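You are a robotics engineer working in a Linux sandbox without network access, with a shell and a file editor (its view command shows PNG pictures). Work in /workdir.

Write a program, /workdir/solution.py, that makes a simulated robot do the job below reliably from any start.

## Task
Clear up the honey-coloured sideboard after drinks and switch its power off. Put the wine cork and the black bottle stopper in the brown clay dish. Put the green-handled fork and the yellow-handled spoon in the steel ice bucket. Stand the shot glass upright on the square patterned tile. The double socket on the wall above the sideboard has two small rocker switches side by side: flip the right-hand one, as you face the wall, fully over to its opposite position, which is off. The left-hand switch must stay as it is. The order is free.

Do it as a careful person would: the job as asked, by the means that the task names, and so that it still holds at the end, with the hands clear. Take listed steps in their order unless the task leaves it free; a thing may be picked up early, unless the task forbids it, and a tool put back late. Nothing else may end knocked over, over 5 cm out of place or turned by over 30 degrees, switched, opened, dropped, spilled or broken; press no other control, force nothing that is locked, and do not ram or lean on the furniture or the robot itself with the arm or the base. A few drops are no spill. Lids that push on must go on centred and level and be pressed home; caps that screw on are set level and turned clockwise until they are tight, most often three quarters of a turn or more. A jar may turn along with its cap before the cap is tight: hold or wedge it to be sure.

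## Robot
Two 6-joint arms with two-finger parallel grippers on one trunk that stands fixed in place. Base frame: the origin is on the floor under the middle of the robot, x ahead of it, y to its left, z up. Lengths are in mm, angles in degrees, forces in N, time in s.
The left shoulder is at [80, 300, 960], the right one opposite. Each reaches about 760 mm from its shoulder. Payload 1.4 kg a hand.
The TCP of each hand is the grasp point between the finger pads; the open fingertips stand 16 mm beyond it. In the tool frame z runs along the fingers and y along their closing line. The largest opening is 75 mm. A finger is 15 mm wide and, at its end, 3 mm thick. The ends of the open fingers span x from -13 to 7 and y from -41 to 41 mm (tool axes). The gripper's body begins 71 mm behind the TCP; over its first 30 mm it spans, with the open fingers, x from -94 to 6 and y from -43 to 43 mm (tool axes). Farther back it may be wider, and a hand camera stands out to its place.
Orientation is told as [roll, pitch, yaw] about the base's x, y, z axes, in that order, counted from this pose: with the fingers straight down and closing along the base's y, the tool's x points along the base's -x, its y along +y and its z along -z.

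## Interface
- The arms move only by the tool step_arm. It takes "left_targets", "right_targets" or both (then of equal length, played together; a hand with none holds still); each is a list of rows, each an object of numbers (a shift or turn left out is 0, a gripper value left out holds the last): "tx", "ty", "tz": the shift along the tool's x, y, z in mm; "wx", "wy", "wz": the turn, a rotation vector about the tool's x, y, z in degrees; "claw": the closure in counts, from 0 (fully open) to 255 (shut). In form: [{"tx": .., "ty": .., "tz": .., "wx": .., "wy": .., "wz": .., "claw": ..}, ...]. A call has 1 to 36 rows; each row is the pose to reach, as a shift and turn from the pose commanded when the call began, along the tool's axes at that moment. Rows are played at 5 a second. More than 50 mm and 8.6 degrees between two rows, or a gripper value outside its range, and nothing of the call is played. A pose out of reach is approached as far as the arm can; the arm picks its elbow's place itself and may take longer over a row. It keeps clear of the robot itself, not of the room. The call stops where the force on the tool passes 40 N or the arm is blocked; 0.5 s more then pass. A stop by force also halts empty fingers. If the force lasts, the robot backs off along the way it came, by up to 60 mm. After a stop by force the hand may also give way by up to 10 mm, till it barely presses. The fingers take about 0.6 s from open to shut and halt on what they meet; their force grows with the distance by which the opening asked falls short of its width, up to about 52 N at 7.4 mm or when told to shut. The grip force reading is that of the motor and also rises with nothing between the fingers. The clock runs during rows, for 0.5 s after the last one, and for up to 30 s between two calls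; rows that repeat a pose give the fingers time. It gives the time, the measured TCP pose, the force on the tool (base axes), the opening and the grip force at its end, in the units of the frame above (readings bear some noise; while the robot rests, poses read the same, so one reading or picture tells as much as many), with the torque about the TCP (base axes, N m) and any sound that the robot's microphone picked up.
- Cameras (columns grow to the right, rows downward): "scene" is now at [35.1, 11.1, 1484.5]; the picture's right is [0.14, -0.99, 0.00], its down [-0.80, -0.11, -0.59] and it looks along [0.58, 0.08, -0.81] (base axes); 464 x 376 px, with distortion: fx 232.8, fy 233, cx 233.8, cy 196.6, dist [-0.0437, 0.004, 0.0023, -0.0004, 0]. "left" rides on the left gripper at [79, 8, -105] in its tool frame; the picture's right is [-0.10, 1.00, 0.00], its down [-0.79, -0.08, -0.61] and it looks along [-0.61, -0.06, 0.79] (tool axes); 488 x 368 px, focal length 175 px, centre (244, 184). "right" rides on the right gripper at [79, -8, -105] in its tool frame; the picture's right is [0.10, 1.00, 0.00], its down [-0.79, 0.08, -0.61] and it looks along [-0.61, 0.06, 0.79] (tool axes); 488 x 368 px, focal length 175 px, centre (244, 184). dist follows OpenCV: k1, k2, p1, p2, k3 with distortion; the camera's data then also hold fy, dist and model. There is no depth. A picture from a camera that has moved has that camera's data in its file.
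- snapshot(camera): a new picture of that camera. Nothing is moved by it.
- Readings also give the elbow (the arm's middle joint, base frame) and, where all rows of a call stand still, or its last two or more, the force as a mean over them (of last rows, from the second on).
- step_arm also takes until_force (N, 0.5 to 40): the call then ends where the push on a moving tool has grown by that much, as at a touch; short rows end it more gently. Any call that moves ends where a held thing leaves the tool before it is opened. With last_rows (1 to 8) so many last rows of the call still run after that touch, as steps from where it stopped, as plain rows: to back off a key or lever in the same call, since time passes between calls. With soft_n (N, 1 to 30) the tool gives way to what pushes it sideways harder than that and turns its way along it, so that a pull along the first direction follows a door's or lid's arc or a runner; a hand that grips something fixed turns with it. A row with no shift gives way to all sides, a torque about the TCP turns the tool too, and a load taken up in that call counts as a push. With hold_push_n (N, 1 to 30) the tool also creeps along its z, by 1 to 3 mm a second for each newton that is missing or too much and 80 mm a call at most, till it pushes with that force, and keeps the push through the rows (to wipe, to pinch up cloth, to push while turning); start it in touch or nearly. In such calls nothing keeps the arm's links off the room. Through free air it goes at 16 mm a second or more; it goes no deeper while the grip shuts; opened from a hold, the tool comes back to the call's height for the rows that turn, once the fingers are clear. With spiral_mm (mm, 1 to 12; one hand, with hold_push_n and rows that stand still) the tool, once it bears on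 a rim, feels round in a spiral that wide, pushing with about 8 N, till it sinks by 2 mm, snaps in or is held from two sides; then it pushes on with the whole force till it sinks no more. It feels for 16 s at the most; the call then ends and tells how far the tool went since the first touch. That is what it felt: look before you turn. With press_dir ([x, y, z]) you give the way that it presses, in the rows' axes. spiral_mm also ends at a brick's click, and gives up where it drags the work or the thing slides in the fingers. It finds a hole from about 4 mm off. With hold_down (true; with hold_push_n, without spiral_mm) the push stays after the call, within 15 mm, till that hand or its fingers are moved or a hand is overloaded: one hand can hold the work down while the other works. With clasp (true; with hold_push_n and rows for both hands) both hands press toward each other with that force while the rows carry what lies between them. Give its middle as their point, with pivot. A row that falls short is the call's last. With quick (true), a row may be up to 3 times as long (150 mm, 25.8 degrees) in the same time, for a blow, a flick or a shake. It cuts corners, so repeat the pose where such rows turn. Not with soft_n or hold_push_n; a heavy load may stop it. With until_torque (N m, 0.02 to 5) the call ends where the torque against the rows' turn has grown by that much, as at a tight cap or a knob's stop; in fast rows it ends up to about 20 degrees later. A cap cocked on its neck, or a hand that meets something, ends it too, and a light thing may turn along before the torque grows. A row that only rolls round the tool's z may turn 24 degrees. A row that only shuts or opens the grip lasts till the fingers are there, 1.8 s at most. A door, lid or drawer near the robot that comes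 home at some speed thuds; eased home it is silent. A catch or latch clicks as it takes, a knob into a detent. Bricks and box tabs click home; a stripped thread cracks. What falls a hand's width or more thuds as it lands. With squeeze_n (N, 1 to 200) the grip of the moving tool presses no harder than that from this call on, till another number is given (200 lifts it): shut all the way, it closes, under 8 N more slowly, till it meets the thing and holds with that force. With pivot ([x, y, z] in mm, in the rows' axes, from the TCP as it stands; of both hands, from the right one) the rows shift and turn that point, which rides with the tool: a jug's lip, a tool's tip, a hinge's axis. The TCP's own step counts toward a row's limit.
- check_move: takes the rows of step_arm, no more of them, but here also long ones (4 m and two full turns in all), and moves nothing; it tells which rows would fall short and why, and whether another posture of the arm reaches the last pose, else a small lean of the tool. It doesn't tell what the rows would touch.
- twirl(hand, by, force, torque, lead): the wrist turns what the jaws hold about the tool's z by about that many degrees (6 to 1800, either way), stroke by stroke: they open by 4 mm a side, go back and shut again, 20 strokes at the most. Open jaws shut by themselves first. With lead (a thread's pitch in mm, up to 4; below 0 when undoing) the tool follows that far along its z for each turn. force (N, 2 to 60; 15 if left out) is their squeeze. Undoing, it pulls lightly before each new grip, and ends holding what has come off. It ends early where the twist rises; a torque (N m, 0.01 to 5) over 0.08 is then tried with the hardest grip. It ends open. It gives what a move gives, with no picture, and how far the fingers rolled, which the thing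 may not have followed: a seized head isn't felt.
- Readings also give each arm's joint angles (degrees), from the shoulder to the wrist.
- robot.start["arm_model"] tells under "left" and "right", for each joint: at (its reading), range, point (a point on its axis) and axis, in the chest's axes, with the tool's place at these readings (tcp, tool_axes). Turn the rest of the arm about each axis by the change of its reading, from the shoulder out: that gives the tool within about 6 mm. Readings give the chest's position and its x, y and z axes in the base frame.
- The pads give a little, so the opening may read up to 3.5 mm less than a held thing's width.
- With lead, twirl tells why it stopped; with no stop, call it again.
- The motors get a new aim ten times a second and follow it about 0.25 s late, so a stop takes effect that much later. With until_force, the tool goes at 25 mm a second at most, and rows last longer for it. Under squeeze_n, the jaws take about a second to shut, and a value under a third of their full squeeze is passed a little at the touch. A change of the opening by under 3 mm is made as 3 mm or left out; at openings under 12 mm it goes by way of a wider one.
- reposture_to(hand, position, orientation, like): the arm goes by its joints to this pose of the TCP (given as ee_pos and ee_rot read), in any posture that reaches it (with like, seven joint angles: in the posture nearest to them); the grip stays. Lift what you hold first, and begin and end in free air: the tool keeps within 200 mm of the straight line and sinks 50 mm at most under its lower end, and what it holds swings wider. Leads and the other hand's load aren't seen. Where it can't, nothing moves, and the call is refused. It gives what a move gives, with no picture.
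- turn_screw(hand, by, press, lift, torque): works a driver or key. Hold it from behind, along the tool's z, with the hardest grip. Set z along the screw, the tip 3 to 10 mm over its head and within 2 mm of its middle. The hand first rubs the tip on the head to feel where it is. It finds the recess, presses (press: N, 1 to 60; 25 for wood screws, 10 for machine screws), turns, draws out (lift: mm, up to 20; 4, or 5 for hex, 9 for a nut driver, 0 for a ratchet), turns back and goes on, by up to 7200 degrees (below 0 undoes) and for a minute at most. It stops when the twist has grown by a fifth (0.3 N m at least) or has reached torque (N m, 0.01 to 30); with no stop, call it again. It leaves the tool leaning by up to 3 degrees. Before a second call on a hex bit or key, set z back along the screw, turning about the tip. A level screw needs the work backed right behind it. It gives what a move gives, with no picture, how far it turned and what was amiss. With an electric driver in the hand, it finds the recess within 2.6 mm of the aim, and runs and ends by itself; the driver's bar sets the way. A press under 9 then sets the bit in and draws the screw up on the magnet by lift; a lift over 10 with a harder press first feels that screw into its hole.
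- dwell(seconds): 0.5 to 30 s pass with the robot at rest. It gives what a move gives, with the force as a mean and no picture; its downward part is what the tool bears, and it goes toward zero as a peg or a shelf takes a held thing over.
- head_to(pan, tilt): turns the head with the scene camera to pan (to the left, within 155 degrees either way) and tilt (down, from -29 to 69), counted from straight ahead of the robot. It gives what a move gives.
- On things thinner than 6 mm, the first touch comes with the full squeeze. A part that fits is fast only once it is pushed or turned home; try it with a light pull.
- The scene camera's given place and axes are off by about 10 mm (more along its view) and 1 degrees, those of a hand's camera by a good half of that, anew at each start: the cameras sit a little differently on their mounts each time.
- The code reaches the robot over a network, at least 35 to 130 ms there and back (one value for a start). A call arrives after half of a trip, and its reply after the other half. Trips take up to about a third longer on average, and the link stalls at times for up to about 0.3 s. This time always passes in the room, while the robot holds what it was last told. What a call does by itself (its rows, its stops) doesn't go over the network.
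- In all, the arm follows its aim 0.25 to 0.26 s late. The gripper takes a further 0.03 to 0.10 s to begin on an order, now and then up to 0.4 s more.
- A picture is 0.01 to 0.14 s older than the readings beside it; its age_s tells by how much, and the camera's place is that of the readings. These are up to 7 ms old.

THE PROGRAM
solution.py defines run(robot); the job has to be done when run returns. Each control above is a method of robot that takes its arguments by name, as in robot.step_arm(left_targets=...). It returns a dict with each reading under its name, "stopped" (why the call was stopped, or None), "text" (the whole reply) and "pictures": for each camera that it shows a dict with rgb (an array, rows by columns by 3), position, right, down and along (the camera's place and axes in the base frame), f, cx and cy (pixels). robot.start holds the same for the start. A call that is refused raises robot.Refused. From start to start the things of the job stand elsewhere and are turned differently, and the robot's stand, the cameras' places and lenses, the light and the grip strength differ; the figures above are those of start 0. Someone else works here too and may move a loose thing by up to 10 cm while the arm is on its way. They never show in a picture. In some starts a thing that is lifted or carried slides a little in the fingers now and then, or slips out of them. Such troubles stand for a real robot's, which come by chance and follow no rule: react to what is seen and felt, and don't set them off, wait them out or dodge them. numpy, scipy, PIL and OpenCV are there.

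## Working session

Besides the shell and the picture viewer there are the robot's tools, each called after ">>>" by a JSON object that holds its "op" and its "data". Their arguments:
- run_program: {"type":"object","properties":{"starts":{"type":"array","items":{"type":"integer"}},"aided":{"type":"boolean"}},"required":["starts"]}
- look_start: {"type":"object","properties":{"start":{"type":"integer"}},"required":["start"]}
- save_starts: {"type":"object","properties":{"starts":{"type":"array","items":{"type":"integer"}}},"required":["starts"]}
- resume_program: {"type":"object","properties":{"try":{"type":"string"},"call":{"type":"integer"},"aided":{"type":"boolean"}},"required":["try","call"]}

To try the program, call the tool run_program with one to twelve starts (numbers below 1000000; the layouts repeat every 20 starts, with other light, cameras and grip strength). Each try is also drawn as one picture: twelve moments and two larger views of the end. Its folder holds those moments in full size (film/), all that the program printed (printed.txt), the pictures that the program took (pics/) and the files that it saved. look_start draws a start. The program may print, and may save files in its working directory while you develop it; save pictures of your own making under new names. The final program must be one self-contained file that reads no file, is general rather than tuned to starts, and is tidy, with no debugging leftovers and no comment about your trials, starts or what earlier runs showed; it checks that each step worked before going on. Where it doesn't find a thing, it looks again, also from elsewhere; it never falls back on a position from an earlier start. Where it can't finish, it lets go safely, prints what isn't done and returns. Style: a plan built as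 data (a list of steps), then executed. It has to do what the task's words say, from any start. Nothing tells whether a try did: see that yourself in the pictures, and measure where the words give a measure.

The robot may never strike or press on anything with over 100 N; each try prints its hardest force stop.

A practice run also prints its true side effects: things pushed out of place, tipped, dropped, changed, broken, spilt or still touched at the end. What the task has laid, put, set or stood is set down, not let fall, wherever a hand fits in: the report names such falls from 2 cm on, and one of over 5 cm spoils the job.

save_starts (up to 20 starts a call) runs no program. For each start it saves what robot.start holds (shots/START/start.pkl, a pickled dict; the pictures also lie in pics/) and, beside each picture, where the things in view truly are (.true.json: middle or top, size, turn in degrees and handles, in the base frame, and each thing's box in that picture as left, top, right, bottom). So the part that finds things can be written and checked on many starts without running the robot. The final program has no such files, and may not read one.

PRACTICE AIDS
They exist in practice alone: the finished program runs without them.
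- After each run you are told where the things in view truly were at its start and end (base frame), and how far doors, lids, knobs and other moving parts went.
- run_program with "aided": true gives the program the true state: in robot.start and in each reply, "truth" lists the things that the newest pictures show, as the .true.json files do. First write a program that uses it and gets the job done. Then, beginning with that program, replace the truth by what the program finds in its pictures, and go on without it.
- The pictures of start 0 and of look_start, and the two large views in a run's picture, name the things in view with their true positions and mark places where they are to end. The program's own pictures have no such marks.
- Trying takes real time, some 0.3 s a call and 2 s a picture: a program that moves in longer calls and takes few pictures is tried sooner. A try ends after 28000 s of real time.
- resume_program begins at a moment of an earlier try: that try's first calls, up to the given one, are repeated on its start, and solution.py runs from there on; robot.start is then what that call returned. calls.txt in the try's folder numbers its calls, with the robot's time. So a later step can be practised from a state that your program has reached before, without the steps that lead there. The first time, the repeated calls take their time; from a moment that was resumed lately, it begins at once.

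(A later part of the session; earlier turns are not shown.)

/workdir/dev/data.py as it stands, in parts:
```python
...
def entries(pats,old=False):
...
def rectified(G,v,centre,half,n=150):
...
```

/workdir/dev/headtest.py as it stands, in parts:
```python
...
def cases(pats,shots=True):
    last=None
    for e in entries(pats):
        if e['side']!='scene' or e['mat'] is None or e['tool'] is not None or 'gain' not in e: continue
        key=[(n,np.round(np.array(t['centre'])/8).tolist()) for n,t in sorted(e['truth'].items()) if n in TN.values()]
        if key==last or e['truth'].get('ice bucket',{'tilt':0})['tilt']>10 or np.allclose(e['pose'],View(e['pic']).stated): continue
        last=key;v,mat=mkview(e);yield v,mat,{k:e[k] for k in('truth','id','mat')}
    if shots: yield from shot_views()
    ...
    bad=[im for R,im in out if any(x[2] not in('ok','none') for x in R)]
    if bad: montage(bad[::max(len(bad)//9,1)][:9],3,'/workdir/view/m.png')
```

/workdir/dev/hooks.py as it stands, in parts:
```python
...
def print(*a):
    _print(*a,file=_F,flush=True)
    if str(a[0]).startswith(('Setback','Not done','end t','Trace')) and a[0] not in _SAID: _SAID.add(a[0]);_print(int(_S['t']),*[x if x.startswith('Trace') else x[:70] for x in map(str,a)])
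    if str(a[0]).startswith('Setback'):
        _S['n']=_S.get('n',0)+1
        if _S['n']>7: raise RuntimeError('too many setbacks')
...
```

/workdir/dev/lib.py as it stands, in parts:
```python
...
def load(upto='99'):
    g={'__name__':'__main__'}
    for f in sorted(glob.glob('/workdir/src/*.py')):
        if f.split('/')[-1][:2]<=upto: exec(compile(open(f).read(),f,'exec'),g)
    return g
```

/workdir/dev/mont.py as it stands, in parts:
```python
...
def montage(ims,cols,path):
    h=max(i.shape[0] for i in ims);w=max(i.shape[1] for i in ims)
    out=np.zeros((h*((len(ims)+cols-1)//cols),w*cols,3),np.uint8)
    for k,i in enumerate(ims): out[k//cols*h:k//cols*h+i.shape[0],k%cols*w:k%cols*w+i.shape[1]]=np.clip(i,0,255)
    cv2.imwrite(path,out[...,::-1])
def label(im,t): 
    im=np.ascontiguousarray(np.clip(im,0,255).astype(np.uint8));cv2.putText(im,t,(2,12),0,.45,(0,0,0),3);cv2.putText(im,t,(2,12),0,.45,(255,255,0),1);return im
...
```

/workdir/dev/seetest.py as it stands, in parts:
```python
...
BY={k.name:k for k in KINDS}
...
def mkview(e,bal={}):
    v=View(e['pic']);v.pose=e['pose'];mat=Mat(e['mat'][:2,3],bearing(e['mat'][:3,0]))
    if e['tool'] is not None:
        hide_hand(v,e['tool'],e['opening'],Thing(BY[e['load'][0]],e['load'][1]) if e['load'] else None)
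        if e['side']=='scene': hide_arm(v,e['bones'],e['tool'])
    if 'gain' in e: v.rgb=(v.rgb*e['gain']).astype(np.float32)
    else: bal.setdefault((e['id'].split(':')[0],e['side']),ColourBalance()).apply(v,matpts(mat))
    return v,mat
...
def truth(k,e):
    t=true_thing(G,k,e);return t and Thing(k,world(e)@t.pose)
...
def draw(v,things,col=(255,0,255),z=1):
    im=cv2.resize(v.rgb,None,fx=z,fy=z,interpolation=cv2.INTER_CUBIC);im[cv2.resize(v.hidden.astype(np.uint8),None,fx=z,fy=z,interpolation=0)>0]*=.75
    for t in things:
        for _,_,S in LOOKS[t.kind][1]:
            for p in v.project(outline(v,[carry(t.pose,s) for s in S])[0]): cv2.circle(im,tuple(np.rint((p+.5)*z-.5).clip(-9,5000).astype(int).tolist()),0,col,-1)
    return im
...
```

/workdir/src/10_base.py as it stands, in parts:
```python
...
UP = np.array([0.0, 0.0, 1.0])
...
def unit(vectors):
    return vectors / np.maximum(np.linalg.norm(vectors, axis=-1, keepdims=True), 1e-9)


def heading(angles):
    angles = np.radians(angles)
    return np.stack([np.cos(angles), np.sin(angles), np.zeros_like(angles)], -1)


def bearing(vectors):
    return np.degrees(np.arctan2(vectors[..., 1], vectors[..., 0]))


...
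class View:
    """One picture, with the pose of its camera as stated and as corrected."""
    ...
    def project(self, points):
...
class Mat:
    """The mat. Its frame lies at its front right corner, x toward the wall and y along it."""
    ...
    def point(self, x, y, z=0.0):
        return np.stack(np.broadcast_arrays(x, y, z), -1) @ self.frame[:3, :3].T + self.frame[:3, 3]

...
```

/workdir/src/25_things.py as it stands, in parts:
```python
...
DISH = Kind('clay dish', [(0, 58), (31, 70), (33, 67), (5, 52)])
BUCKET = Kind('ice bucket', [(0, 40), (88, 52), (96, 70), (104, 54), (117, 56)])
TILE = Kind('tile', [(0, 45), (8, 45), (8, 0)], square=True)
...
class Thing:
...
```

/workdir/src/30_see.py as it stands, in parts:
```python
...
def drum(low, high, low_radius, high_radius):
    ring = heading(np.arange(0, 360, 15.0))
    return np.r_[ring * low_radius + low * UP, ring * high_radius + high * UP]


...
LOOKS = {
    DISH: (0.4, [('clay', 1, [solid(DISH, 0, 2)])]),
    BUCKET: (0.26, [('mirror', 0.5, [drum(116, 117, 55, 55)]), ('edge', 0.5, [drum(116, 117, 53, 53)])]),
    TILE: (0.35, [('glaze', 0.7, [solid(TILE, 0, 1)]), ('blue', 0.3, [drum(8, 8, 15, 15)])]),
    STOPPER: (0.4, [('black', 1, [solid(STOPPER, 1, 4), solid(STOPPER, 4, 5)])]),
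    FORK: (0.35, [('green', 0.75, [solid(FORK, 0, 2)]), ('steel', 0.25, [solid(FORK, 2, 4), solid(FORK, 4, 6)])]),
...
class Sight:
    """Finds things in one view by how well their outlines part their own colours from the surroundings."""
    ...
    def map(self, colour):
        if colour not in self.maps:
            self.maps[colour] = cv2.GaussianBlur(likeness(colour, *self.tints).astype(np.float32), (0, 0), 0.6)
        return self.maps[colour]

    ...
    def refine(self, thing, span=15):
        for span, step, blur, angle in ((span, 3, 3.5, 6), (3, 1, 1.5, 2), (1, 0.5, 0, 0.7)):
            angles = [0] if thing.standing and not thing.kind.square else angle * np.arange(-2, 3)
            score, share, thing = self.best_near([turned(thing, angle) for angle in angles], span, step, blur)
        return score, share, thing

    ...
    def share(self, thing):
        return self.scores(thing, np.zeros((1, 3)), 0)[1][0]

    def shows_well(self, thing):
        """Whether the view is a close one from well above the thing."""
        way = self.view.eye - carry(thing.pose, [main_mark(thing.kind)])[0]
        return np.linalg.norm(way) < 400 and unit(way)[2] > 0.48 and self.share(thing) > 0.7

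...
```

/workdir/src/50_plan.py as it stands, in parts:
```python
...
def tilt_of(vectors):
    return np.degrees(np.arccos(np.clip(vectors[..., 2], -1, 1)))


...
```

>>> {"op": "run_program", "data": {"starts": [2,5,7,17], "aided": true}}

```text
start 2: the program ran to its end; ended at 480 s after 251 calls; force stops 0; side effects: none; picture: runs/009_start2/film.png
truly, at the start (base frame, mm): wine cork middle [500.0, -314.0, 774.0], turned 0.0 degrees; clay cazuela middle [640.0, -274.0, 780.0], turned 0.0 degrees; bottle stopper middle [526.0, -215.0, 783.0], turned -168.0 degrees; tapas fork middle [431.0, -112.0, 767.0], turned -82.0 degrees; ice bucket middle [627.0, -58.0, 822.0], turned -71.0 degrees; coffee spoon middle [462.0, -2.0, 767.0], turned -9.0 degrees; shot glass middle [476.0, 67.0, 791.0], turned -177.0 degrees; tile coaster middle [532.0, 203.0, 767.0], turned 92.0 degrees; green table protector middle [526.0, 261.0, 761.0], turned 0.0 degrees; citronella candle middle [428.0, 531.0, 816.0], turned 0.0 degrees; ceramic globe lantern middle [575.0, 491.0, 868.0], turned 0.0 degrees; red painted cup middle [645.0, 386.0, 813.0], turned 0.0 degrees; bar drawer middle [508.0, 330.0, 623.0], slid to 0.0 (shut 0.0, open 291.0); copper wine rack middle [555.0, 678.0, 945.0], turned 18.0 degrees; garnacha wine bottle middle [532.0, 671.0, 858.0], turned 24.0 degrees; crianza wine bottle middle [532.0, 671.0, 948.0], turned 23.0 degrees
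truly, at the end (base frame, mm): wine cork middle [621.0, -255.0, 780.0], turned -31.0 degrees; clay cazuela middle [640.0, -274.0, 780.0], turned 0.0 degrees; bottle stopper middle [641.0, -300.0, 789.0], turned 178.0 degrees; tapas fork middle [642.0, -58.0, 825.0], turned -127.0 degrees; ice bucket middle [631.0, -59.0, 822.0], turned -69.0 degrees; coffee spoon middle [631.0, -67.0, 826.0], turned 179.0 degrees; shot glass middle [529.0, 203.0, 799.0], turned -163.0 degrees; tile coaster middle [532.0, 203.0, 767.0], turned 93.0 degrees; citronella candle middle [428.0, 531.0, 816.0], turned 0.0 degrees; ceramic globe lantern middle [575.0, 491.0, 868.0], turned 0.0 degrees; copper wine rack middle [555.0, 678.0, 945.0], turned 18.0 degrees; reserva wine bottle middle [532.0, 671.0, 1039.0], turned 19.0 degrees; crianza wine bottle middle [532.0, 671.0, 949.0], turned 21.0 degrees
truly, parts that move: bar drawer slides from 0 (shut) to 291 (open) mm: 0 at the start, 0 to 0 on the way, 0 at the end; fourth socket switch turns from -7 (shut) to 7 (open) degrees: 7 at the start, -7 to 7 on the way, -7 at the end; third socket switch turns from -7 (shut) to 7 (open) degrees: -7 at the start, -7 to -7 on the way, -7 at the end; picnic drawer slides from 0 (shut) to 291 (open) mm: 0 at the start, 0 to 0 on the way, 0 at the end; picnic cupboard bolt slides from 0 (shut) to 24 (open) mm: 0 at the start, 0 to 0 on the way, 0 at the end; bar cupboard bolt slides from 0 (shut) to 24 (open) mm: 0 at the start, 0 to 0 on the way, 0 at the end
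479 end t 479.9 cpu 70

start 5: the program ran to its end; ended at 435 s after 230 calls; force stops 0; side effects: none; picture: runs/009_start5/film.png
truly, at the start (base frame, mm): wine cork middle [517.0, -139.0, 774.0], turned 122.0 degrees; clay cazuela middle [640.0, -130.0, 780.0], turned 0.0 degrees; bottle stopper middle [523.0, -62.0, 783.0], turned 54.0 degrees; tapas fork middle [460.0, 10.0, 767.0], turned 90.0 degrees; ice bucket middle [583.0, 89.0, 822.0], turned -88.0 degrees; coffee spoon middle [480.0, 100.0, 767.0], turned 90.0 degrees; shot glass middle [494.0, 289.0, 791.0], turned 118.0 degrees; tile coaster middle [632.0, 271.0, 767.0], turned -68.0 degrees; fourth socket switch middle [829.0, -265.0, 1067.0], turned to 7.0 degrees (shut -7.0, open 7.0); third socket switch middle [829.0, -235.0, 1067.0], turned to -7.0 degrees (shut -7.0, open 7.0); green table protector middle [526.0, 405.0, 761.0], turned 0.0 degrees; bar drawer middle [558.0, 330.0, 623.0], slid to 0.0 (shut 0.0, open 291.0); red painted cup middle [645.0, 530.0, 813.0], turned 0.0 degrees; picnic drawer middle [558.0, -80.0, 623.0], slid to 0.0 (shut 0.0, open 291.0); ceramic globe lantern middle [575.0, 635.0, 868.0], turned 0.0 degrees
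truly, at the end (base frame, mm): wine cork middle [644.0, -105.0, 780.0], turned -118.0 degrees; clay cazuela middle [640.0, -130.0, 780.0], turned 0.0 degrees; bottle stopper middle [642.0, -154.0, 789.0], turned 39.0 degrees; tapas fork middle [586.0, 112.0, 830.0], turned -61.0 degrees; ice bucket middle [583.0, 89.0, 822.0], turned -87.0 degrees; coffee spoon middle [588.0, 85.0, 819.0], turned 147.0 degrees; shot glass middle [632.0, 270.0, 799.0], turned 132.0 degrees; tile coaster middle [632.0, 271.0, 767.0], turned -68.0 degrees; fourth socket switch middle [829.0, -265.0, 1067.0], turned to -7.0 degrees (shut -7.0, open 7.0); third socket switch middle [829.0, -235.0, 1067.0], turned to -7.0 degrees (shut -7.0, open 7.0); citronella candle middle [428.0, 675.0, 816.0], turned 0.0 degrees
truly, parts that move: fourth socket switch turns from -7 (shut) to 7 (open) degrees: 7 at the start, -7 to 7 on the way, -7 at the end; third socket switch turns from -7 (shut) to 7 (open) degrees: -7 at the start, -7 to -7 on the way, -7 at the end; bar drawer slides from 0 (shut) to 291 (open) mm: 0 at the start, 0 to 0 on the way, 0 at the end; picnic drawer slides from 0 (shut) to 291 (open) mm: 0 at the start, 0 to 0 on the way, 0 at the end; picnic cupboard bolt slides from 0 (shut) to 24 (open) mm: 0 at the start, 0 to 0 on the way, 0 at the end; bar cupboard bolt slides from 0 (shut) to 24 (open) mm: 0 at the start, 0 to 0 on the way, 0 at the end
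435 end t 435.2 cpu 61

start 7: the program ran to its end; ended at 681 s after 351 calls; force stops 0; side effects: tapas fork is still touched; picture: runs/009_start7/film.png
truly, at the start (base frame, mm): wine cork middle [361.0, 229.0, 774.0], turned 170.0 degrees; clay cazuela middle [574.0, 274.0, 780.0], turned -98.0 degrees; bottle stopper middle [419.0, 208.0, 783.0], turned -168.0 degrees; tapas fork middle [365.0, 342.0, 767.0], turned -111.0 degrees; ice bucket middle [570.0, 432.0, 822.0], turned 0.0 degrees; coffee spoon middle [430.0, 462.0, 767.0], turned 90.0 degrees; shot glass middle [359.0, 512.0, 791.0], turned -36.0 degrees; tile coaster middle [545.0, 566.0, 767.0], turned -64.0 degrees; fourth socket switch middle [729.0, 35.0, 1067.0], turned to 7.0 degrees (shut -7.0, open 7.0); third socket switch middle [729.0, 65.0, 1067.0], turned to -7.0 degrees (shut -7.0, open 7.0); picnic drawer middle [458.0, 220.0, 623.0], slid to 0.0 (shut 0.0, open 291.0); bar drawer middle [458.0, 630.0, 623.0], slid to 0.0 (shut 0.0, open 291.0)
truly, at the end (base frame, mm): wine cork middle [571.0, 251.0, 780.0], turned 136.0 degrees; clay cazuela middle [574.0, 274.0, 780.0], turned -98.0 degrees; bottle stopper middle [575.0, 300.0, 789.0], turned -153.0 degrees; tapas fork middle [543.0, 369.0, 908.0], turned -166.0 degrees; ice bucket middle [570.0, 432.0, 822.0], turned 0.0 degrees; coffee spoon middle [464.0, 453.0, 767.0], turned -74.0 degrees; shot glass middle [546.0, 565.0, 799.0], turned -79.0 degrees; tile coaster middle [545.0, 566.0, 767.0], turned -64.0 degrees; fourth socket switch middle [729.0, 35.0, 1067.0], turned to -7.0 degrees (shut -7.0, open 7.0); third socket switch middle [729.0, 65.0, 1067.0], turned to -7.0 degrees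 (shut -7.0, open 7.0); picnic drawer middle [458.0, 220.0, 623.0], slid to 0.0 (shut 0.0, open 291.0); bar drawer middle [458.0, 630.0, 623.0], slid to 0.0 (shut 0.0, open 291.0); green table protector middle [476.0, 767.0, 761.0], turned 0.0 degrees
truly, parts that move: fourth socket switch turns from -7 (shut) to 7 (open) degrees: 7 at the start, -7 to 7 on the way, -7 at the end; third socket switch turns from -7 (shut) to 7 (open) degrees: -7 at the start, -7 to -7 on the way, -7 at the end; picnic drawer slides from 0 (shut) to 291 (open) mm: 0 at the start, 0 to 0 on the way, 0 at the end; bar drawer slides from 0 (shut) to 291 (open) mm: 0 at the start, 0 to 0 on the way, 0 at the end; picnic cupboard bolt slides from 0 (shut) to 24 (open) mm: 0 at the start, 0 to 0 on the way, 0 at the end; bar cupboard bolt slides from 0 (shut) to 24 (open) mm: 0 at the start, 0 to 0 on the way, 0 at the end
119 Setback: the ice bucket is not where it was
177 Setback: the left arm stopped: stopped in row 11 (left hand): the held
392 Setback: the left arm stopped: stopped in row 6 (left hand): the held 
505 Setback: no way to take the shot glass
680 Traceback 
                                                                     
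680 end t 680.6 cpu 150

start 17: the program ran to its end; ended at 759 s after 343 calls; force stops 0; side effects: bottle stopper on the floor; picture: runs/009_start17/film.png
truly, at the start (base frame, mm): wine cork middle [482.0, -54.0, 774.0], turned -127.0 degrees; clay cazuela middle [590.0, -75.0, 780.0], turned 0.0 degrees; bottle stopper middle [384.0, -112.0, 783.0], turned 141.0 degrees; tapas fork middle [396.0, 111.0, 767.0], turned -111.0 degrees; ice bucket middle [567.0, 92.0, 822.0], turned -95.0 degrees; coffee spoon middle [463.0, 120.0, 767.0], turned -86.0 degrees; shot glass middle [430.0, 245.0, 791.0], turned 0.0 degrees; tile coaster middle [550.0, 295.0, 767.0], turned 0.0 degrees; fourth socket switch middle [729.0, -365.0, 1067.0], turned to 7.0 degrees (shut -7.0, open 7.0); third socket switch middle [729.0, -335.0, 1067.0], turned to -7.0 degrees (shut -7.0, open 7.0); green table protector middle [476.0, 460.0, 761.0], turned 0.0 degrees; bar drawer middle [458.0, 230.0, 623.0], slid to 0.0 (shut 0.0, open 291.0); picnic drawer middle [458.0, -180.0, 623.0], slid to 0.0 (shut 0.0, open 291.0); red painted cup middle [595.0, 585.0, 813.0], turned 0.0 degrees; ceramic globe lantern middle [525.0, 690.0, 868.0], turned 0.0 degrees; cutlery drawer middle [458.0, 640.0, 623.0], slid to 0.0 (shut 0.0, open 291.0)
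truly, at the end (base frame, mm): wine cork middle [587.0, -54.0, 780.0], turned -150.0 degrees; clay cazuela middle [590.0, -75.0, 780.0], turned 0.0 degrees; tapas fork middle [576.0, 92.0, 825.0], turned 151.0 degrees; ice bucket middle [568.0, 92.0, 822.0], turned -95.0 degrees; coffee spoon middle [573.0, 100.0, 831.0], turned 173.0 degrees; shot glass middle [554.0, 296.0, 799.0], turned 18.0 degrees; tile coaster middle [550.0, 295.0, 767.0], turned 0.0 degrees; fourth socket switch middle [729.0, -365.0, 1067.0], turned to -7.0 degrees (shut -7.0, open 7.0); third socket switch middle [729.0, -335.0, 1067.0], turned to -7.0 degrees (shut -7.0, open 7.0); picnic drawer middle [458.0, -180.0, 623.0], slid to 0.0 (shut 0.0, open 291.0); citronella candle middle [378.0, 730.0, 816.0], turned 0.0 degrees; bar drawer middle [458.0, 230.0, 623.0], slid to 0.0 (shut 0.0, open 291.0); green table protector middle [476.0, 460.0, 761.0], turned 0.0 degrees; ceramic globe lantern middle [525.0, 690.0, 868.0], turned 0.0 degrees
truly, parts that move: fourth socket switch turns from -7 (shut) to 7 (open) degrees: 7 at the start, -7 to 7 on the way, -7 at the end; third socket switch turns from -7 (shut) to 7 (open) degrees: -7 at the start, -7 to -7 on the way, -7 at the end; bar drawer slides from 0 (shut) to 291 (open) mm: 0 at the start, 0 to 0 on the way, 0 at the end; picnic drawer slides from 0 (shut) to 291 (open) mm: 0 at the start, 0 to 0 on the way, 0 at the end; cutlery drawer slides from 0 (shut) to 291 (open) mm: 0 at the start, 0 to 0 on the way, 0 at the end; bar cupboard bolt slides from 0 (shut) to 24 (open) mm: 0 at the start, 0 to 0 on the way, 0 at the end; picnic cupboard bolt slides from 0 (shut) to 24 (open) mm: 0 at the start, 0 to 0 on the way, 0 at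 the end
411 Setback: the bottle stopper is not in sight
758 Traceback sfers = self.thing(kind), []
                       ~~~~~~~~~~^^^^^^
 
758 end t 758.6 cpu 124
```

```bash
cd /workdir && cut -c1-210 runs/009_start7/debug.txt | sed -n '7,62p'; echo ======; grep -n -i -E "stopper|pper|SOUND|STOP" runs/009_start17/debug.txt | cut -c1-170 | head -30
```

```text
80 survey
  88 #21 scene dish 3,4 | cket 4,10 | tile 1,5 | pper -1,4 | fork 0,5 | poon 0,9 | cork 0,7 | lass 4,11  in:
88 take fork left [377.5 341.5 767.5]
  98 #22 left fork -1,-3 | poon 0,-3  in:
  settle miss [2.5 0.6 1.5] [ 0.4 -0.2 -0.1]
  106 #23 left fork -0,-0  in:
  114 grip 0 -> 13.2 34.9 at [397.2 387.1 778.8] tilt 0.0
115 set_down fork ice bucket
115 lookout [586.8 435.6 880. ]
  120 #24 left  MISSING ice bucket in:
Setback: the ice bucket is not where it was
120 set_down fork mat
  lower left 1.9 [ 0.7 -0.6  2. ] open 13.1
  137 grip 28 -> 28.1 0.1 at [474.9 271.  779.1] tilt 0.0
  140 #25 left dish -2,1 | fork -1,-2 | cork -0,0  in:
140 survey
  146 #26 scene dish 3,4 | cket 4,10 | tile 1,5 | pper -1,4 | fork 0,2 | poon 0,9 | cork -0,7 | lass 4,11  in:
146 take fork left [475.4 329.  767.5]
  158 #27 left dish -0,-0 | fork -0,-3 | cork -0,0  in:
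  settle miss [ 1.3 -1.   1.1] [-0.4 -0.2 -0. ]
  166 #28 left dish -1,1 | fork -0,-2 | cork -0,-0  in:
  172 grip 0 -> 13.1 34.9 at [475.3 273.  779.3] tilt 0.0
173 set_down fork ice bucket
173 lookout [587.3 435.6 880. ]
  STOP stopped in row 11 (left hand): the held thing left the tool; the commanded pose is now the measured one
Setback: the left arm stopped: stopped in row 11 (left hand): the held thing left the tool; the commanded pose is now the measured one
  179 grip 30 -> 30.0 0.1 at [541.  319.9 873.5] tilt 15.0
181 survey
  187 #29 scene dish 3,4 | cket 4,10 | tile 1,5 | pper -1,4 | fork 14,7 | poon 1,9 | cork -0,7 | lass 4,11  in:
187 take fork left [501.8 347.1 767.5]
  222 #30 left fork 3,-1 | cork 0,1  in:
  225 #31 left fork 3,-11 | cork 0,-0  in:
  230 #32 left fork 3,-16  in:
  235 grip 0 -> 12.9 35.6 at [492.  331.9 780.1] tilt 15.0
237 set_down fork mat
  lower left 1.9 [-1.4 -1.3  2.3] open 12.9
  254 grip 28 -> 27.9 0.0 at [375.9 353.3 780.5] tilt 15.0
  256 #33 left pper -1,1 | fork 1,-1 | poon 1,0 | cork 1,-0 | lass 1,1  in:
256 survey
  260 #34 scene dish 2,5 | cket 4,10 | tile 1,5 | pper -1,4 | fork 1,5 | poon 0,9 | cork -0,7 | lass 4,11  in:
260 take spoon left [443.6 465.2 767.5]
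  271 #35 left poon 0,-0  in:
  279 #36 left poon 0,-0  in:
  settle miss [1.  1.4 0.7] [-0.3  0.2  0.2]
  287 grip 0 -> 13.0 35.2 at [443.1 407.4 780.3] tilt 8.0
288 set_down spoon ice bucket
288 lookout [586.8 435.6 880. ]
  295 #37 left tile -1,-0 MISSING ice bucket in:
Setback: the ice bucket is not where it was
295 set_down spoon mat
  lower left 1.2 [-1.6  1.   1.8] open 13.0
  312 grip 28 -> 28.1 0.1 at [461.5 493.4 780.3] tilt 8.0
  315 #38 left tile 0,-1 | poon -0,-0 | lass -3,1  in:
315 survey
  319 #39 scene dish 2,5 | cket 4,10 | tile 1,5 | pper -1,4 | fork 1,5 | poon 1,4 | cork 0,7 | lass 4,11  in:
319 take spoon left [476.1 449.7 767.5]
======
2:  12 #3 scene dish 1,0 | cket 1,-0 | tile 1,-2 | pper -1,2 | fork -0,0 | poon -1,-1 | cork 1,0 | lass 1,-2  in:
5:  50 #12 scene dish 0,0 | cket 0,0 | tile 1,-3 | pper -1,1 | fork -0,0 | poon -1,-1 | cork 0,0 | lass 1,-2  in:
8:  89 #21 scene dish 1,0 | cket 1,-0 | tile 1,-2 | pper -1,1 | fork -0,0 | poon -1,-0 | cork 1,0 | lass 1,-2  in:
21:  167 #26 scene dish 1,0 | cket 1,-0 | tile 1,-2 | pper -1,2 | poon -1,-1 | cork 1,0 | lass 1,-2  in: fork
31:  230 #30 scene dish 0,0 | cket 1,-0 | tile 1,-2 | pper -1,1 | poon 1,-2 | cork 0,0 | lass 1,-2  in: fork
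44:  294 #35 scene dish 1,-0 | cket 2,-0 | tile 1,-2 | pper -1,2 | cork 1,0 | lass 1,-2  in: spoon fork
45:294 take bottle stopper right [ 383.3 -104.   783. ]
46:  304 #36 right pper -0,1  in: spoon fork
47:  310 #37 right pper 0,1  in: spoon fork
50:319 set_down bottle stopper clay dish
54:  338 #39 right dish -1,0 | cork 2,2 MISSING bottle stopper in: spoon fork
56:  SOUND heard thud, thud, thud, thud
57:  344 #40 scene dish 0,0 | cket 1,2 | tile 1,-2 | cork 1,0 | lass 1,-2 MISSING bottle stopper in: spoon fork
59:  355 #41 right dish 0,1 | cork 1,1 MISSING bottle stopper in: spoon fork
61:  359 #42 right cork 2,0 MISSING bottle stopper in: spoon fork
63:  362 #43 right tile -1,-3 | lass 0,1 MISSING bottle stopper in: spoon fork
65:  376 #44 left tile 0,-1 | lass -1,-2 MISSING bottle stopper in: spoon fork
67:  384 #45 left  MISSING bottle stopper in: spoon fork
69:  390 #46 left dish 1,2 | cork 2,0 MISSING bottle stopper in: spoon fork
71:  394 #47 left cket 1,5 MISSING bottle stopper in: spoon fork
73:  404 #48 left tile 1,1 MISSING bottle stopper in: spoon fork
75:  411 #49 left  MISSING bottle stopper in: spoon fork
76:Setback: the bottle stopper is not in sight
79:  420 #50 scene dish 1,0 | cket 1,2 | tile 1,-2 | cork 1,0 | lass 1,-2 MISSING bottle stopper in: spoon fork
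81:  432 #51 right dish 2,-2 | cork 3,-2 MISSING bottle stopper in: spoon fork
83:  435 #52 right cork 2,-0 MISSING bottle stopper in: spoon fork
85:  438 #53 right tile -1,-2 | lass 0,1 MISSING bottle stopper in: spoon fork
87:  453 #54 left tile 1,-1 MISSING bottle stopper in: spoon fork
89:  460 #55 left  MISSING bottle stopper in: spoon fork
91:  467 #56 left dish 1,2 | cork 1,-0 MISSING bottle stopper in: spoon fork
```

```bash
cd /workdir && sed -n '45,57p' runs/009_start17/debug.txt | cut -c1-170; cd dev; cat > sh.py <<'EOF'
# sh.py cols run:idx,idx ... -> view/m.png, with truth (cyan) and the believed load (magenta)
from seetest import *
ims=[]
for a in sys.argv[2:]:
    r,ii=a.split(':');E=list(entries([r.replace('s','_start')]))
    for i in map(int,ii.split(',')):
        e=E[i];v,mat=mkview(e);L=[Thing(BY[e['load'][0]],e['tool']@e['load'][1])] if e['load'] else []
        im=draw(v,L+[Thing(BY[k],p) for k,p in e.get('seen',{}).items()])
        if e['side']=='scene':
            c=v.project(mat.point(170,300)).astype(int);im=draw(v,L+[Thing(BY[k],p) for k,p in e.get('seen',{}).items()],z=2)[max(c[1]-85,0)*2:(c[1]+65)*2,max(c[0]-120,0)*2:(c[0]+120)*2]
        ims.append(label(im[:330],e['id']))
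montage(ims,int(sys.argv[1]),'/workdir/view/m.png')
EOF
python3 sh.py 3 009s17:37,38,39 009s7:24,37,31; python3 - <<'EOF'
from seetest import *
E=list(entries(['009_start17']))
for i in (37,38,39,40): print(i,E[i]['t'],E[i]['truth']['bottle stopper'],'bottle stopper' in E[i]['shown'],E[i]['opening'])
for m in pickle.load(open('../runs/009_start17/moves.pkl','rb')):
    if 311<m['t']<340: print(round(m['t'],1),len(m['aims']),m['tool'][:3,3],m['opening'],m['force'],round(tilt_of(-m['tool'][:3,2])))
EOF
```

```text
294 take bottle stopper right [ 383.3 -104.   783. ]
  304 #36 right pper -0,1  in: spoon fork
  310 #37 right pper 0,1  in: spoon fork
  settle miss [-1.3 -0.7 -1.4] [0.1 0.  0.1]
  317 grip 0 -> 22.5 26.9 at [ 378.8 -109.6  792.2] tilt 30.0
319 set_down bottle stopper clay dish
  324 #38 right dish -1,-0  in: spoon fork
  lower left 0.4 [-0.4 -1.1  1.2] open 22.2
  336 grip 32 -> 32.4 1.1 at [ 581.6 -100.3  796.6] tilt 30.0
  338 #39 right dish -1,0 | cork 2,2 MISSING bottle stopper in: spoon fork
338 survey
  SOUND heard thud, thud, thud, thud
  344 #40 scene dish 0,0 | cket 1,2 | tile 1,-2 | cork 1,0 | lass 1,-2 MISSING bottle stopper in: spoon fork
37 310.5 {'name': 'bottle stopper', 'centre': [384.0, -112.0, 783.0], 'size': [34.0, 34.0, 40.0], 'yaw': 141.0, 'tilt': 0, 'foot_top_z': [763.0, 803.0]} True 50.1
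38 323.9 {'name': 'bottle stopper', 'centre': [591.0, -105.0, 839.0], 'size': [34.0, 34.0, 40.0], 'yaw': 133.0, 'tilt': 1, 'foot_top_z': [818.0, 859.0]} True 22.2
39 338.5 {'name': 'bottle stopper', 'centre': [562.0, -110.0, 832.0], 'size': [34.0, 34.0, 40.0], 'yaw': 133.0, 'tilt': 0, 'foot_top_z': [812.0, 852.0]} True 32.4
40 344.3 {'name': 'bottle stopper', 'centre': [-613.0, 221.0, 32.0], 'size': [34.0, 34.0, 40.0], 'yaw': 72.0, 'tilt': 72, 'foot_top_z': [4.0, 59.0]} True None
312.2 3 [ 381.55 -107.11  795.96] 50.1 [ 0.4  0.6 -2.3] 30
313.4 3 [ 382.01 -107.08  797.77] 50.1 [ 3.9  0.8 -0.6] 30
314.5 3 [ 379.28 -108.23  793.71] 50.1 [0.  0.2 1.7] 30
315.7 3 [ 378.78 -109.62  792.21] 22.5 [-0.6   0.35  1.39] 30
317.4 6 [ 378.23 -110.04  827.35] 22.2 [-0.6  0.4 -2.5] 30
319.2 14 [ 585.45 -101.73  845.61] 22.2 [-5.1 -2.7  0.2] 30
323.9 3 [ 580.92 -101.29  843.92] 22.2 [ 4.7  2.5 -1.7] 29
325.2 3 [583.16 -99.   847.36] 22.2 [ 3.3  0.  -1.3] 30
326.4 5 [ 582.11 -100.12  828.2 ] 22.2 [0.  0.5 0. ] 30
327.9 3 [582.38 -98.4  822.05] 22.2 [ 1.7 -0.3  1.5] 30
329.1 3 [ 581.46 -100.41  813.83] 22.2 [0.  0.4 1.2] 30
330.3 3 [ 582.21 -100.22  808.58] 22.2 [0.1 0.5 0.9] 30
331.4 3 [ 581.38 -100.64  803.12] 22.2 [-0.5 -0.1  1.2] 30
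332.6 3 [581.58 -99.29 796.58] 22.2 [-1.4 -0.6  2.5] 30
333.7 3 [ 582.27 -100.43  797.39] 22.2 [-0.3  0.2  0.9] 30
334.9 3 [ 581.61 -100.25  796.6 ] 32.4 [4.29 1.64 0.01] 30
336.3 8 [ 554.86 -107.62  840.41] 32.4 [10.1  2.8 -1.8] 29
338.5 24 [ 152.04 -496.73 1038.16] 32.2 [ 1.3 -1.1  1.9] 30
```

View /workdir/view/m.png

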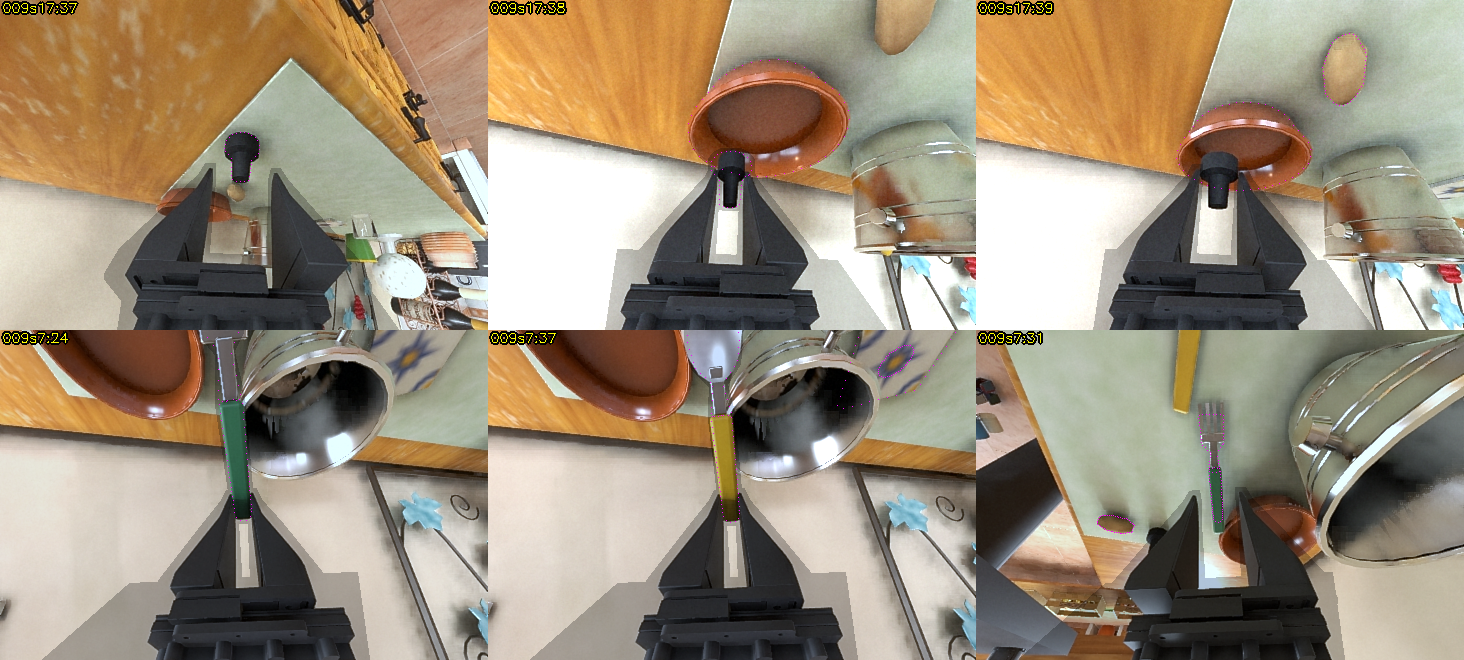

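```bash
cd /workdir/dev && export OMP_NUM_THREADS=1 OPENBLAS_NUM_THREADS=1 && cat > t11.py <<'EOF'
from seetest import *
C=[]
for e in entries(['004*','005*','007*','009*']):
    if e['side']=='scene' or not e['calibrated'] or e['phase']=='switch' or 'ice bucket' not in e['shown']: continue
    tr=truth(BUCKET,e)
    if e['truth']['ice bucket']['tilt']>5: continue
    v,mat=mkview(e);S=Sight(v,mat)
    if S.shows_well(tr) or (e['phase'].startswith('lookout') and S.share(tr)>.5 and unit(v.eye-tr.position-117*UP)[2]>.48): C.append((e['id'],v,mat,tr))
pickle.dump([(i,v.__dict__,m.frame,t.pose) for i,v,m,t in C],open('bucketviews.pkl','wb'));print(len(C))
ims=[]
for i,v,mat,tr in C[::max(len(C)//18,1)][:18]:
    im,proj,el=rectified(G,v,tr.position+117*UP,75,150);ims.append(label(im,i))
montage(ims,9,'/workdir/view/m.png')
EOF
python3 t11.py; cat > t12.py <<'EOF'
from seetest import *
C=[]
for i,d,F,P in pickle.load(open('bucketviews.pkl','rb')):
    v=View.__new__(View);v.__dict__=d;C.append((i,Sight(v,Mat(F[:2,3],bearing(F[:3,0]))),Thing(BUCKET,P)))
D=lambda r,z=117:[drum(z-1,z,r,r)]
P=lambda x,p:np.nanpercentile(x,p).round(2)
if __name__=='__main__':
  for c,r in [('mirror',49),('mirror',52),('mirror',55),('mirror',58),('edge',48),('edge',50),('edge',52),('edge',54),('edge',56),('edge',58)]:
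    LOOKS[BUCKET]=(.2,[(c,1,D(r))]);R=[]
    for i,S,tr in C:
        sc,sh,t=S.refine(tr,6);R.append((sc,np.linalg.norm(t.position-tr.position)))
    R=np.array(R);print(c,r,P(R[:,0],[0,10,50]),P(R[:,1],[50,90]))
EOF
python3 t12.py
```

```text
33
mirror 49 [0.06 0.12 0.22] [ 7.63 10.23]
mirror 52 [0.15 0.2  0.24] [5.85 9.39]
mirror 55 [0.23 0.25 0.3 ] [4.61 6.58]
mirror 58 [0.28 0.31 0.39] [3.64 4.59]
edge 48 [0.2  0.23 0.28] [ 8.32 10.55]
edge 50 [0.22 0.26 0.32] [ 7.52 10.65]
edge 52 [0.24 0.28 0.35] [6.02 8.54]
edge 54 [0.27 0.33 0.39] [3.64 7.52]
edge 56 [0.28 0.34 0.4 ] [3.   5.68]
edge 58 [0.36 0.43 0.48] [3.2  4.48]
```

View /workdir/view/m.png

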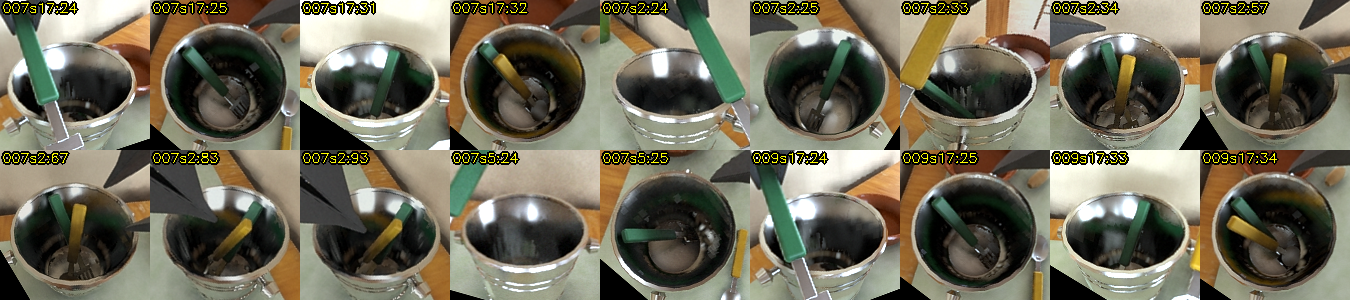

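```bash
cd /workdir/dev && export OMP_NUM_THREADS=1 OPENBLAS_NUM_THREADS=1 && cat > t13.py <<'EOF'
from t12 import *
def dr(lo,hi,a,b):
    ring=heading(np.arange(0,360,10.));return [np.r_[ring*a+lo*UP,ring*b+hi*UP]]
for c in('mirror','edge'):
  for lo,hi,r in [(116,117,57),(116,117,59),(116,117,61),(113,114,57),(113,114,59),(112,117,57),(112,117,58.5)]:
    LOOKS[BUCKET]=(.2,[(c,1,dr(lo,hi,r,r))]);R=[]
    for i,S,tr in C:
        sc,sh,t=S.refine(tr,6);R.append((sc,np.linalg.norm(t.position-tr.position),(t.position-tr.position)@unit((tr.position-S.view.eye)*[1,1,0])))
    R=np.array(R);print(c,lo,hi,r,P(R[:,0],[0,10,50]),P(R[:,1],[50,90]),P(R[:,2],[10,50,90]))
EOF
python3 t13.py; cat > t9.py <<'EOF'
import sys;sys.argv=['','007*','bucket']
from headtest import *
C=list(cases(['007*','009*']))
D=lambda r:[drum(113,117,r,r)]
for name,m in dict(a=[('mirror',.5,D(58)),('edge',.5,D(58))],b=[('mirror',.35,D(57)),('edge',.4,D(58)),('edge',.25,D(52))],c=[('mirror',.5,D(57)),('edge',.5,D(57))]).items():
    LOOKS[BUCKET]=(.2,m)
    with Pool(2) as p: out=p.map(one,C)
    r=[x for R,_ in out for x in R];P=lambda x,p:np.nanpercentile(x,p).round(2);ok=np.array([x[5:] for x in r if x[2]=='ok']);A=np.array([x[3:5] for x in r])
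    print(name,len(ok),'true',P(A[:,0],[0,5,10,50]),'false',P(A[:,1],[50,95,100]),'margin',P(A[:,0]-A[:,1],[0,5,50]),'d',P(ok[:,0],[50,95,100]),[(x[1],x[2]) for x in r if x[2] not in('ok','none')])
EOF
python3 t9.py
```

```text
mirror 116 117 57 [0.24 0.28 0.37] [3.35 4.61] [-2.61  1.8   3.51]
mirror 116 117 59 [0.28 0.33 0.41] [4.03 5.14] [-1.24  3.17  5.02]
mirror 116 117 61 [0.22 0.33 0.4 ] [4.47 7.19] [0.38 3.82 6.9 ]
mirror 113 114 57 [0.28 0.29 0.33] [5.   7.05] [-1.52  3.32  6.06]
mirror 113 114 59 [0.2  0.3  0.38] [5.59 7.36] [-0.91  5.17  7.29]
mirror 112 117 57 [0.25 0.27 0.37] [5.   6.74] [-2.58  3.6   6.59]
mirror 112 117 58.5 [0.25 0.31 0.39] [4.24 7.16] [-1.72  3.46  6.92]
edge 116 117 57 [0.38 0.39 0.48] [2.69 4.1 ] [-2.83  0.92  3.17]
edge 116 117 59 [0.45 0.48 0.52] [3.61 5.52] [-0.73  3.45  5.42]
edge 116 117 61 [0.49 0.51 0.57] [5.5  7.35] [1.19 5.25 7.34]
edge 113 114 57 [0.31 0.34 0.41] [4.03 6.5 ] [-2.89  2.2   5.93]
edge 113 114 59 [0.38 0.43 0.49] [5.  7.1] [-0.38  4.6   7.08]
edge 112 117 57 [0.34 0.38 0.47] [4.24 7.04] [-2.83  3.6   6.14]
edge 112 117 58.5 [0.44 0.47 0.51] [5.22 8.  ] [-0.18  4.76  7.8 ]
a 89 true [0.41 0.41 0.41 0.54] false [0.09 0.2  0.35] margin [0.18 0.29 0.46] d [ 6.58 15.54 23.8 ] [('shot7', 'FALSE')]
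b 89 true [0.36 0.36 0.36 0.48] false [0.08 0.24 0.35] margin [0.1  0.23 0.4 ] d [ 6.   15.54 22.44] [('shot7', 'FALSE')]
c 89 true [0.4  0.4  0.4  0.54] false [0.09 0.23 0.35] margin [0.18 0.28 0.45] d [ 5.85 14.87 22.75] [('shot7', 'FALSE')]
```

```bash
cd /workdir/dev && export OMP_NUM_THREADS=1 OPENBLAS_NUM_THREADS=1 && cat > t13.py <<'EOF'
from t12 import *
for lo,hi,r in [(118,119,57),(118,119,58),(118,119,59),(120,121,58),(120,121,59),(117,120,58)]:
    D=[drum(lo,hi,r,r)];LOOKS[BUCKET]=(.2,[('mirror',.5,D),('edge',.5,D)]);R=[]
    for i,S,tr in C:
        sc,sh,t=S.refine(tr,12);R.append((sc,np.linalg.norm(t.position-tr.position),(t.position-tr.position)@unit((tr.position-S.view.eye)*[1,1,0])))
    R=np.array(R);print(lo,hi,r,P(R[:,0],[0,10,50]),P(R[:,1],[50,90,100]),P(R[:,2],[10,50,90]))
EOF
python3 t13.py; sed -i 's/^for name,m in dict(.*$/for name,m in {x:[("mirror",.5,[drum(x[0]-1,x[0],x[1],x[1])]),("edge",.5,[drum(x[0]-1,x[0],x[1],x[1])])] for x in [(119,58),(121,58)]}.items():/; s/\[.007\*.,.009\*.\]/["007*"]/' t9.py; python3 t9.py
```

```text
118 119 57 [0.32 0.37 0.41] [2.24 4.01 6.1 ] [-3.08  0.15  1.71]
118 119 58 [0.36 0.4  0.45] [2.55 3.62 4.72] [-2.31  0.99  2.71]
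118 119 59 [0.38 0.43 0.48] [2.92 4.1  5.5 ] [-0.98  1.96  3.59]
120 121 58 [0.35 0.43 0.46] [1.5  3.93 6.08] [-2.29 -0.2   1.3 ]
120 121 59 [0.41 0.42 0.48] [2.   3.46 4.24] [-1.54  0.72  2.45]
117 120 58 [0.37 0.41 0.46] [2.69 3.89 4.72] [-2.12  1.46  3.16]
(119, 58) 58 true [0.44 0.49 0.51 0.55] false [0.09 0.27 0.36] margin [0.2  0.28 0.46] d [ 3.57  5.88 19.93] [('shot7', 'FALSE')]
(121, 58) 58 true [0.44 0.49 0.51 0.55] false [0.08 0.27 0.37] margin [0.17 0.28 0.46] d [ 2.18  4.07 18.33] [('shot7', 'FALSE')]
```

```bash
cd /workdir && sed -i "s/BUCKET: (0.26, \[('mirror', 0.5, \[drum(116, 117, 55, 55)\]), ('edge', 0.5, \[drum(116, 117, 53, 53)\])\])/BUCKET: (0.3, [('mirror', 0.5, [drum(120, 121, 59, 59)]), ('edge', 0.5, [drum(120, 121, 59, 59)])])/" src/30_see.py && sed -i 's/(104, 54), (117, 56)\]/(104, 54), (118, 57)]/' src/25_things.py && grep -n "BUCKET: (" src/30_see.py; cut -c1-150 runs/009_start7/debug.txt | sed -n '63,125p' | grep -v -E "settle|scene|survey"; cd dev; python3 - <<'EOF'
from seetest import *
E=list(entries(['009_start7']))
for i in (28,29,30,31,32,33): print(i,E[i]['t'],*list(E[i]['truth']['tapas fork'].values())[1:],'tapas fork' in E[i]['shown'],E[i]['opening'],E[i]['seen']['fork'][:3,3],bearing(E[i]['seen']['fork'][:3,2]).round())
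for m in pickle.load(open('../runs/009_start7/moves.pkl','rb')):
    if 170<m['t']<180 or 385<m['t']<393 or 113<m['t']<121: print(round(m['t'],1),len(m['aims']),m['tool'][:3,3],m['opening'],m['force'],round(tilt_of(-m['tool'][:3,2])))
EOF
```

```text
52:    BUCKET: (0.3, [('mirror', 0.5, [drum(120, 121, 59, 59)]), ('edge', 0.5, [drum(120, 121, 59, 59)])]),
  328 #40 left tile 1,-1 | poon -0,-0 | lass -2,0  in:
  335 #41 left tile 1,-0 | poon 0,-0 | lass -2,0  in:
  340 grip 0 -> 13.1 34.9 at [462.3 493.8 780. ] tilt 8.0
342 set_down spoon ice bucket
342 lookout [586.8 435.6 880. ]
  348 #42 left  MISSING ice bucket in:
Setback: the ice bucket is not where it was
348 set_down spoon mat
  lower left 1.7 [ 0.2 -1.5  2.3] open 13.1
  366 grip 28 -> 28.1 0.0 at [462.  492.6 780.3] tilt 8.0
  368 #43 left tile 0,-1 | poon -1,-0 | lass -3,0  in:
373 take spoon left [476.3 449.3 767.5]
  381 #45 left tile 2,-2 | poon 0,-1 | lass -1,-1  in:
  386 #46 left tile 1,-0 | poon 0,-1 | lass -2,1  in:
  390 grip 0 -> 13.2 36.0 at [463.3 493.6 780. ] tilt 7.0
  STOP stopped in row 6 (left hand): the held thing left the tool; the commanded pose is now the measured one
Setback: the left arm stopped: stopped in row 6 (left hand): the held thing left the tool; the commanded pose is now the measured one
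  394 grip 30 -> 30.0 0.0 at [464.6 492.3 815.4] tilt 7.0
401 take bottle stopper left [429.7 206.3 783. ]
  410 #48 left pper -1,-1 | cork 0,-1  in:
  415 #49 left pper -0,1 | cork 1,1  in:
  423 grip 0 -> 12.2 33.1 at [426.9 204.  795.7] tilt 15.0
425 set_down bottle stopper clay dish
  430 #50 left dish -1,1  in:
  lower left 2.2 [-0.1  1.1  2.7] open 12.0
  444 grip 32 -> 32.0 0.0 at [581.4 293.1 802.5] tilt 15.0
  446 #51 left dish -1,0 | pper 1,-1  in:
452 take wine cork left [372.4 230.3 774. ]
  461 #53 left fork 1,-1 | cork 1,1  in:
  467 #54 left fork 1,0 | cork 1,1  in:
  472 grip 0 -> 20.0 35.0 at [373.1 224.6 782.3] tilt 16.0
474 set_down wine cork clay dish
  479 #55 left dish 0,1 | pper 3,-3  in:
  lower left 1.4 [-2.   1.7  1.8] open 20.0
  491 grip 36 -> 36.0 0.0 at [582.7 244.5 786.5] tilt 15.0
  493 #56 left dish -0,1 | pper 2,-2 | cork 1,-2  in:
499 take shot glass left [376.4 517.3 790.5]
  506 #58 left fork 3,1 | lass 1,0  in:
Setback: no way to take the shot glass
513 take shot glass left [376.4 517.3 790.5]
  520 #60 left fork 3,1 | lass -0,-0  in:
  529 #61 left lass 1,2  in:
  535 grip 0 -> 38.4 33.6 at [369.7 508.3 796.6] tilt 38.0
537 set_down shot glass tile
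  542 #62 left tile 5,-0 | poon 0,-0  in:
  lower left 1.1 [-1.  -1.8  1.5] open 38.4
  552 grip 54 -> 54.5 0.1 at [559.3 557.9 804.1] tilt 37.0
  554 #63 left poon 2,0 | lass 39,-16  in:
558 switch
  568 #65 socket [ 426.9 -122.8  303.5] 1 7.0
28 166.4 [463.0, 333.0, 767.0] [140.0, 22.0, 9.0] 90.0 0 [763.0, 772.0] True 34.1 [474.71 324.99 767.5 ] 90.0
29 186.7 [476.0, 346.0, 783.0] [140.0, 22.0, 9.0] 109.0 13 [763.0, 804.0] True None [501.76 347.05 767.5 ] 119.0
30 221.7 [476.0, 346.0, 783.0] [140.0, 22.0, 9.0] 109.0 13 [763.0, 804.0] True 34.0 [491.47 339.3  767.5 ] 111.0
31 225.2 [476.0, 346.0, 783.0] [140.0, 22.0, 9.0] 109.0 13 [763.0, 804.0] True 34.0 [490.71 329.24 767.5 ] 108.0
32 230.1 [476.0, 346.0, 783.0] [140.0, 22.0, 9.0] 109.0 13 [763.0, 804.0] True 34.0 [491.21 323.74 767.5 ] 108.0
33 255.9 [356.0, 359.0, 767.0] [140.0, 22.0, 9.0] -163.0 0 [763.0, 772.0] True 27.9 [369.44 352.88 767.5 ] -164.0
113.5 6 [396.8  386.52 813.49] 13.1 [-0.5  1.6 -2.4] 1
115.3 16 [596.42 371.25 944.14] 13.1 [-3.7  0.9 -2. ] 29
119.7 22 [473.92 270.71 816.74] 13.1 [ 3.7 -0.1 -1.2] 0
171.5 6 [473.88 273.24 812.99] 13.1 [ 1.2  0.9 -2.4] 0
173.2 22 [541.01 319.68 873.62] 0.0 [ 0.1  0.7 -1.2] 15
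177.2 3 [541.   319.88 873.52] 30.0 [ 2.42 -0.36  0.46] 15
178.6 4 [533.26 320.41 900.87] 30.0 [ 0.7 -0.9 -1.8] 15
179.9 4 [532.31 319.35 935.15] 30.0 [-2.4  0.7 -2.1] 15
386.3 6 [461.9  493.52 779.94] 34.0 [1.  0.9 3.7] 8
388.3 3 [463.31 493.6  779.98] 13.2 [-0.57  0.54  2.86] 7
390.2 6 [464.98 491.61 815.27] 0.0 [0.1 0.5 1. ] 7
392.3 3 [464.61 492.26 815.37] 30.0 [-0.51 -0.16 -0.1 ] 7
```

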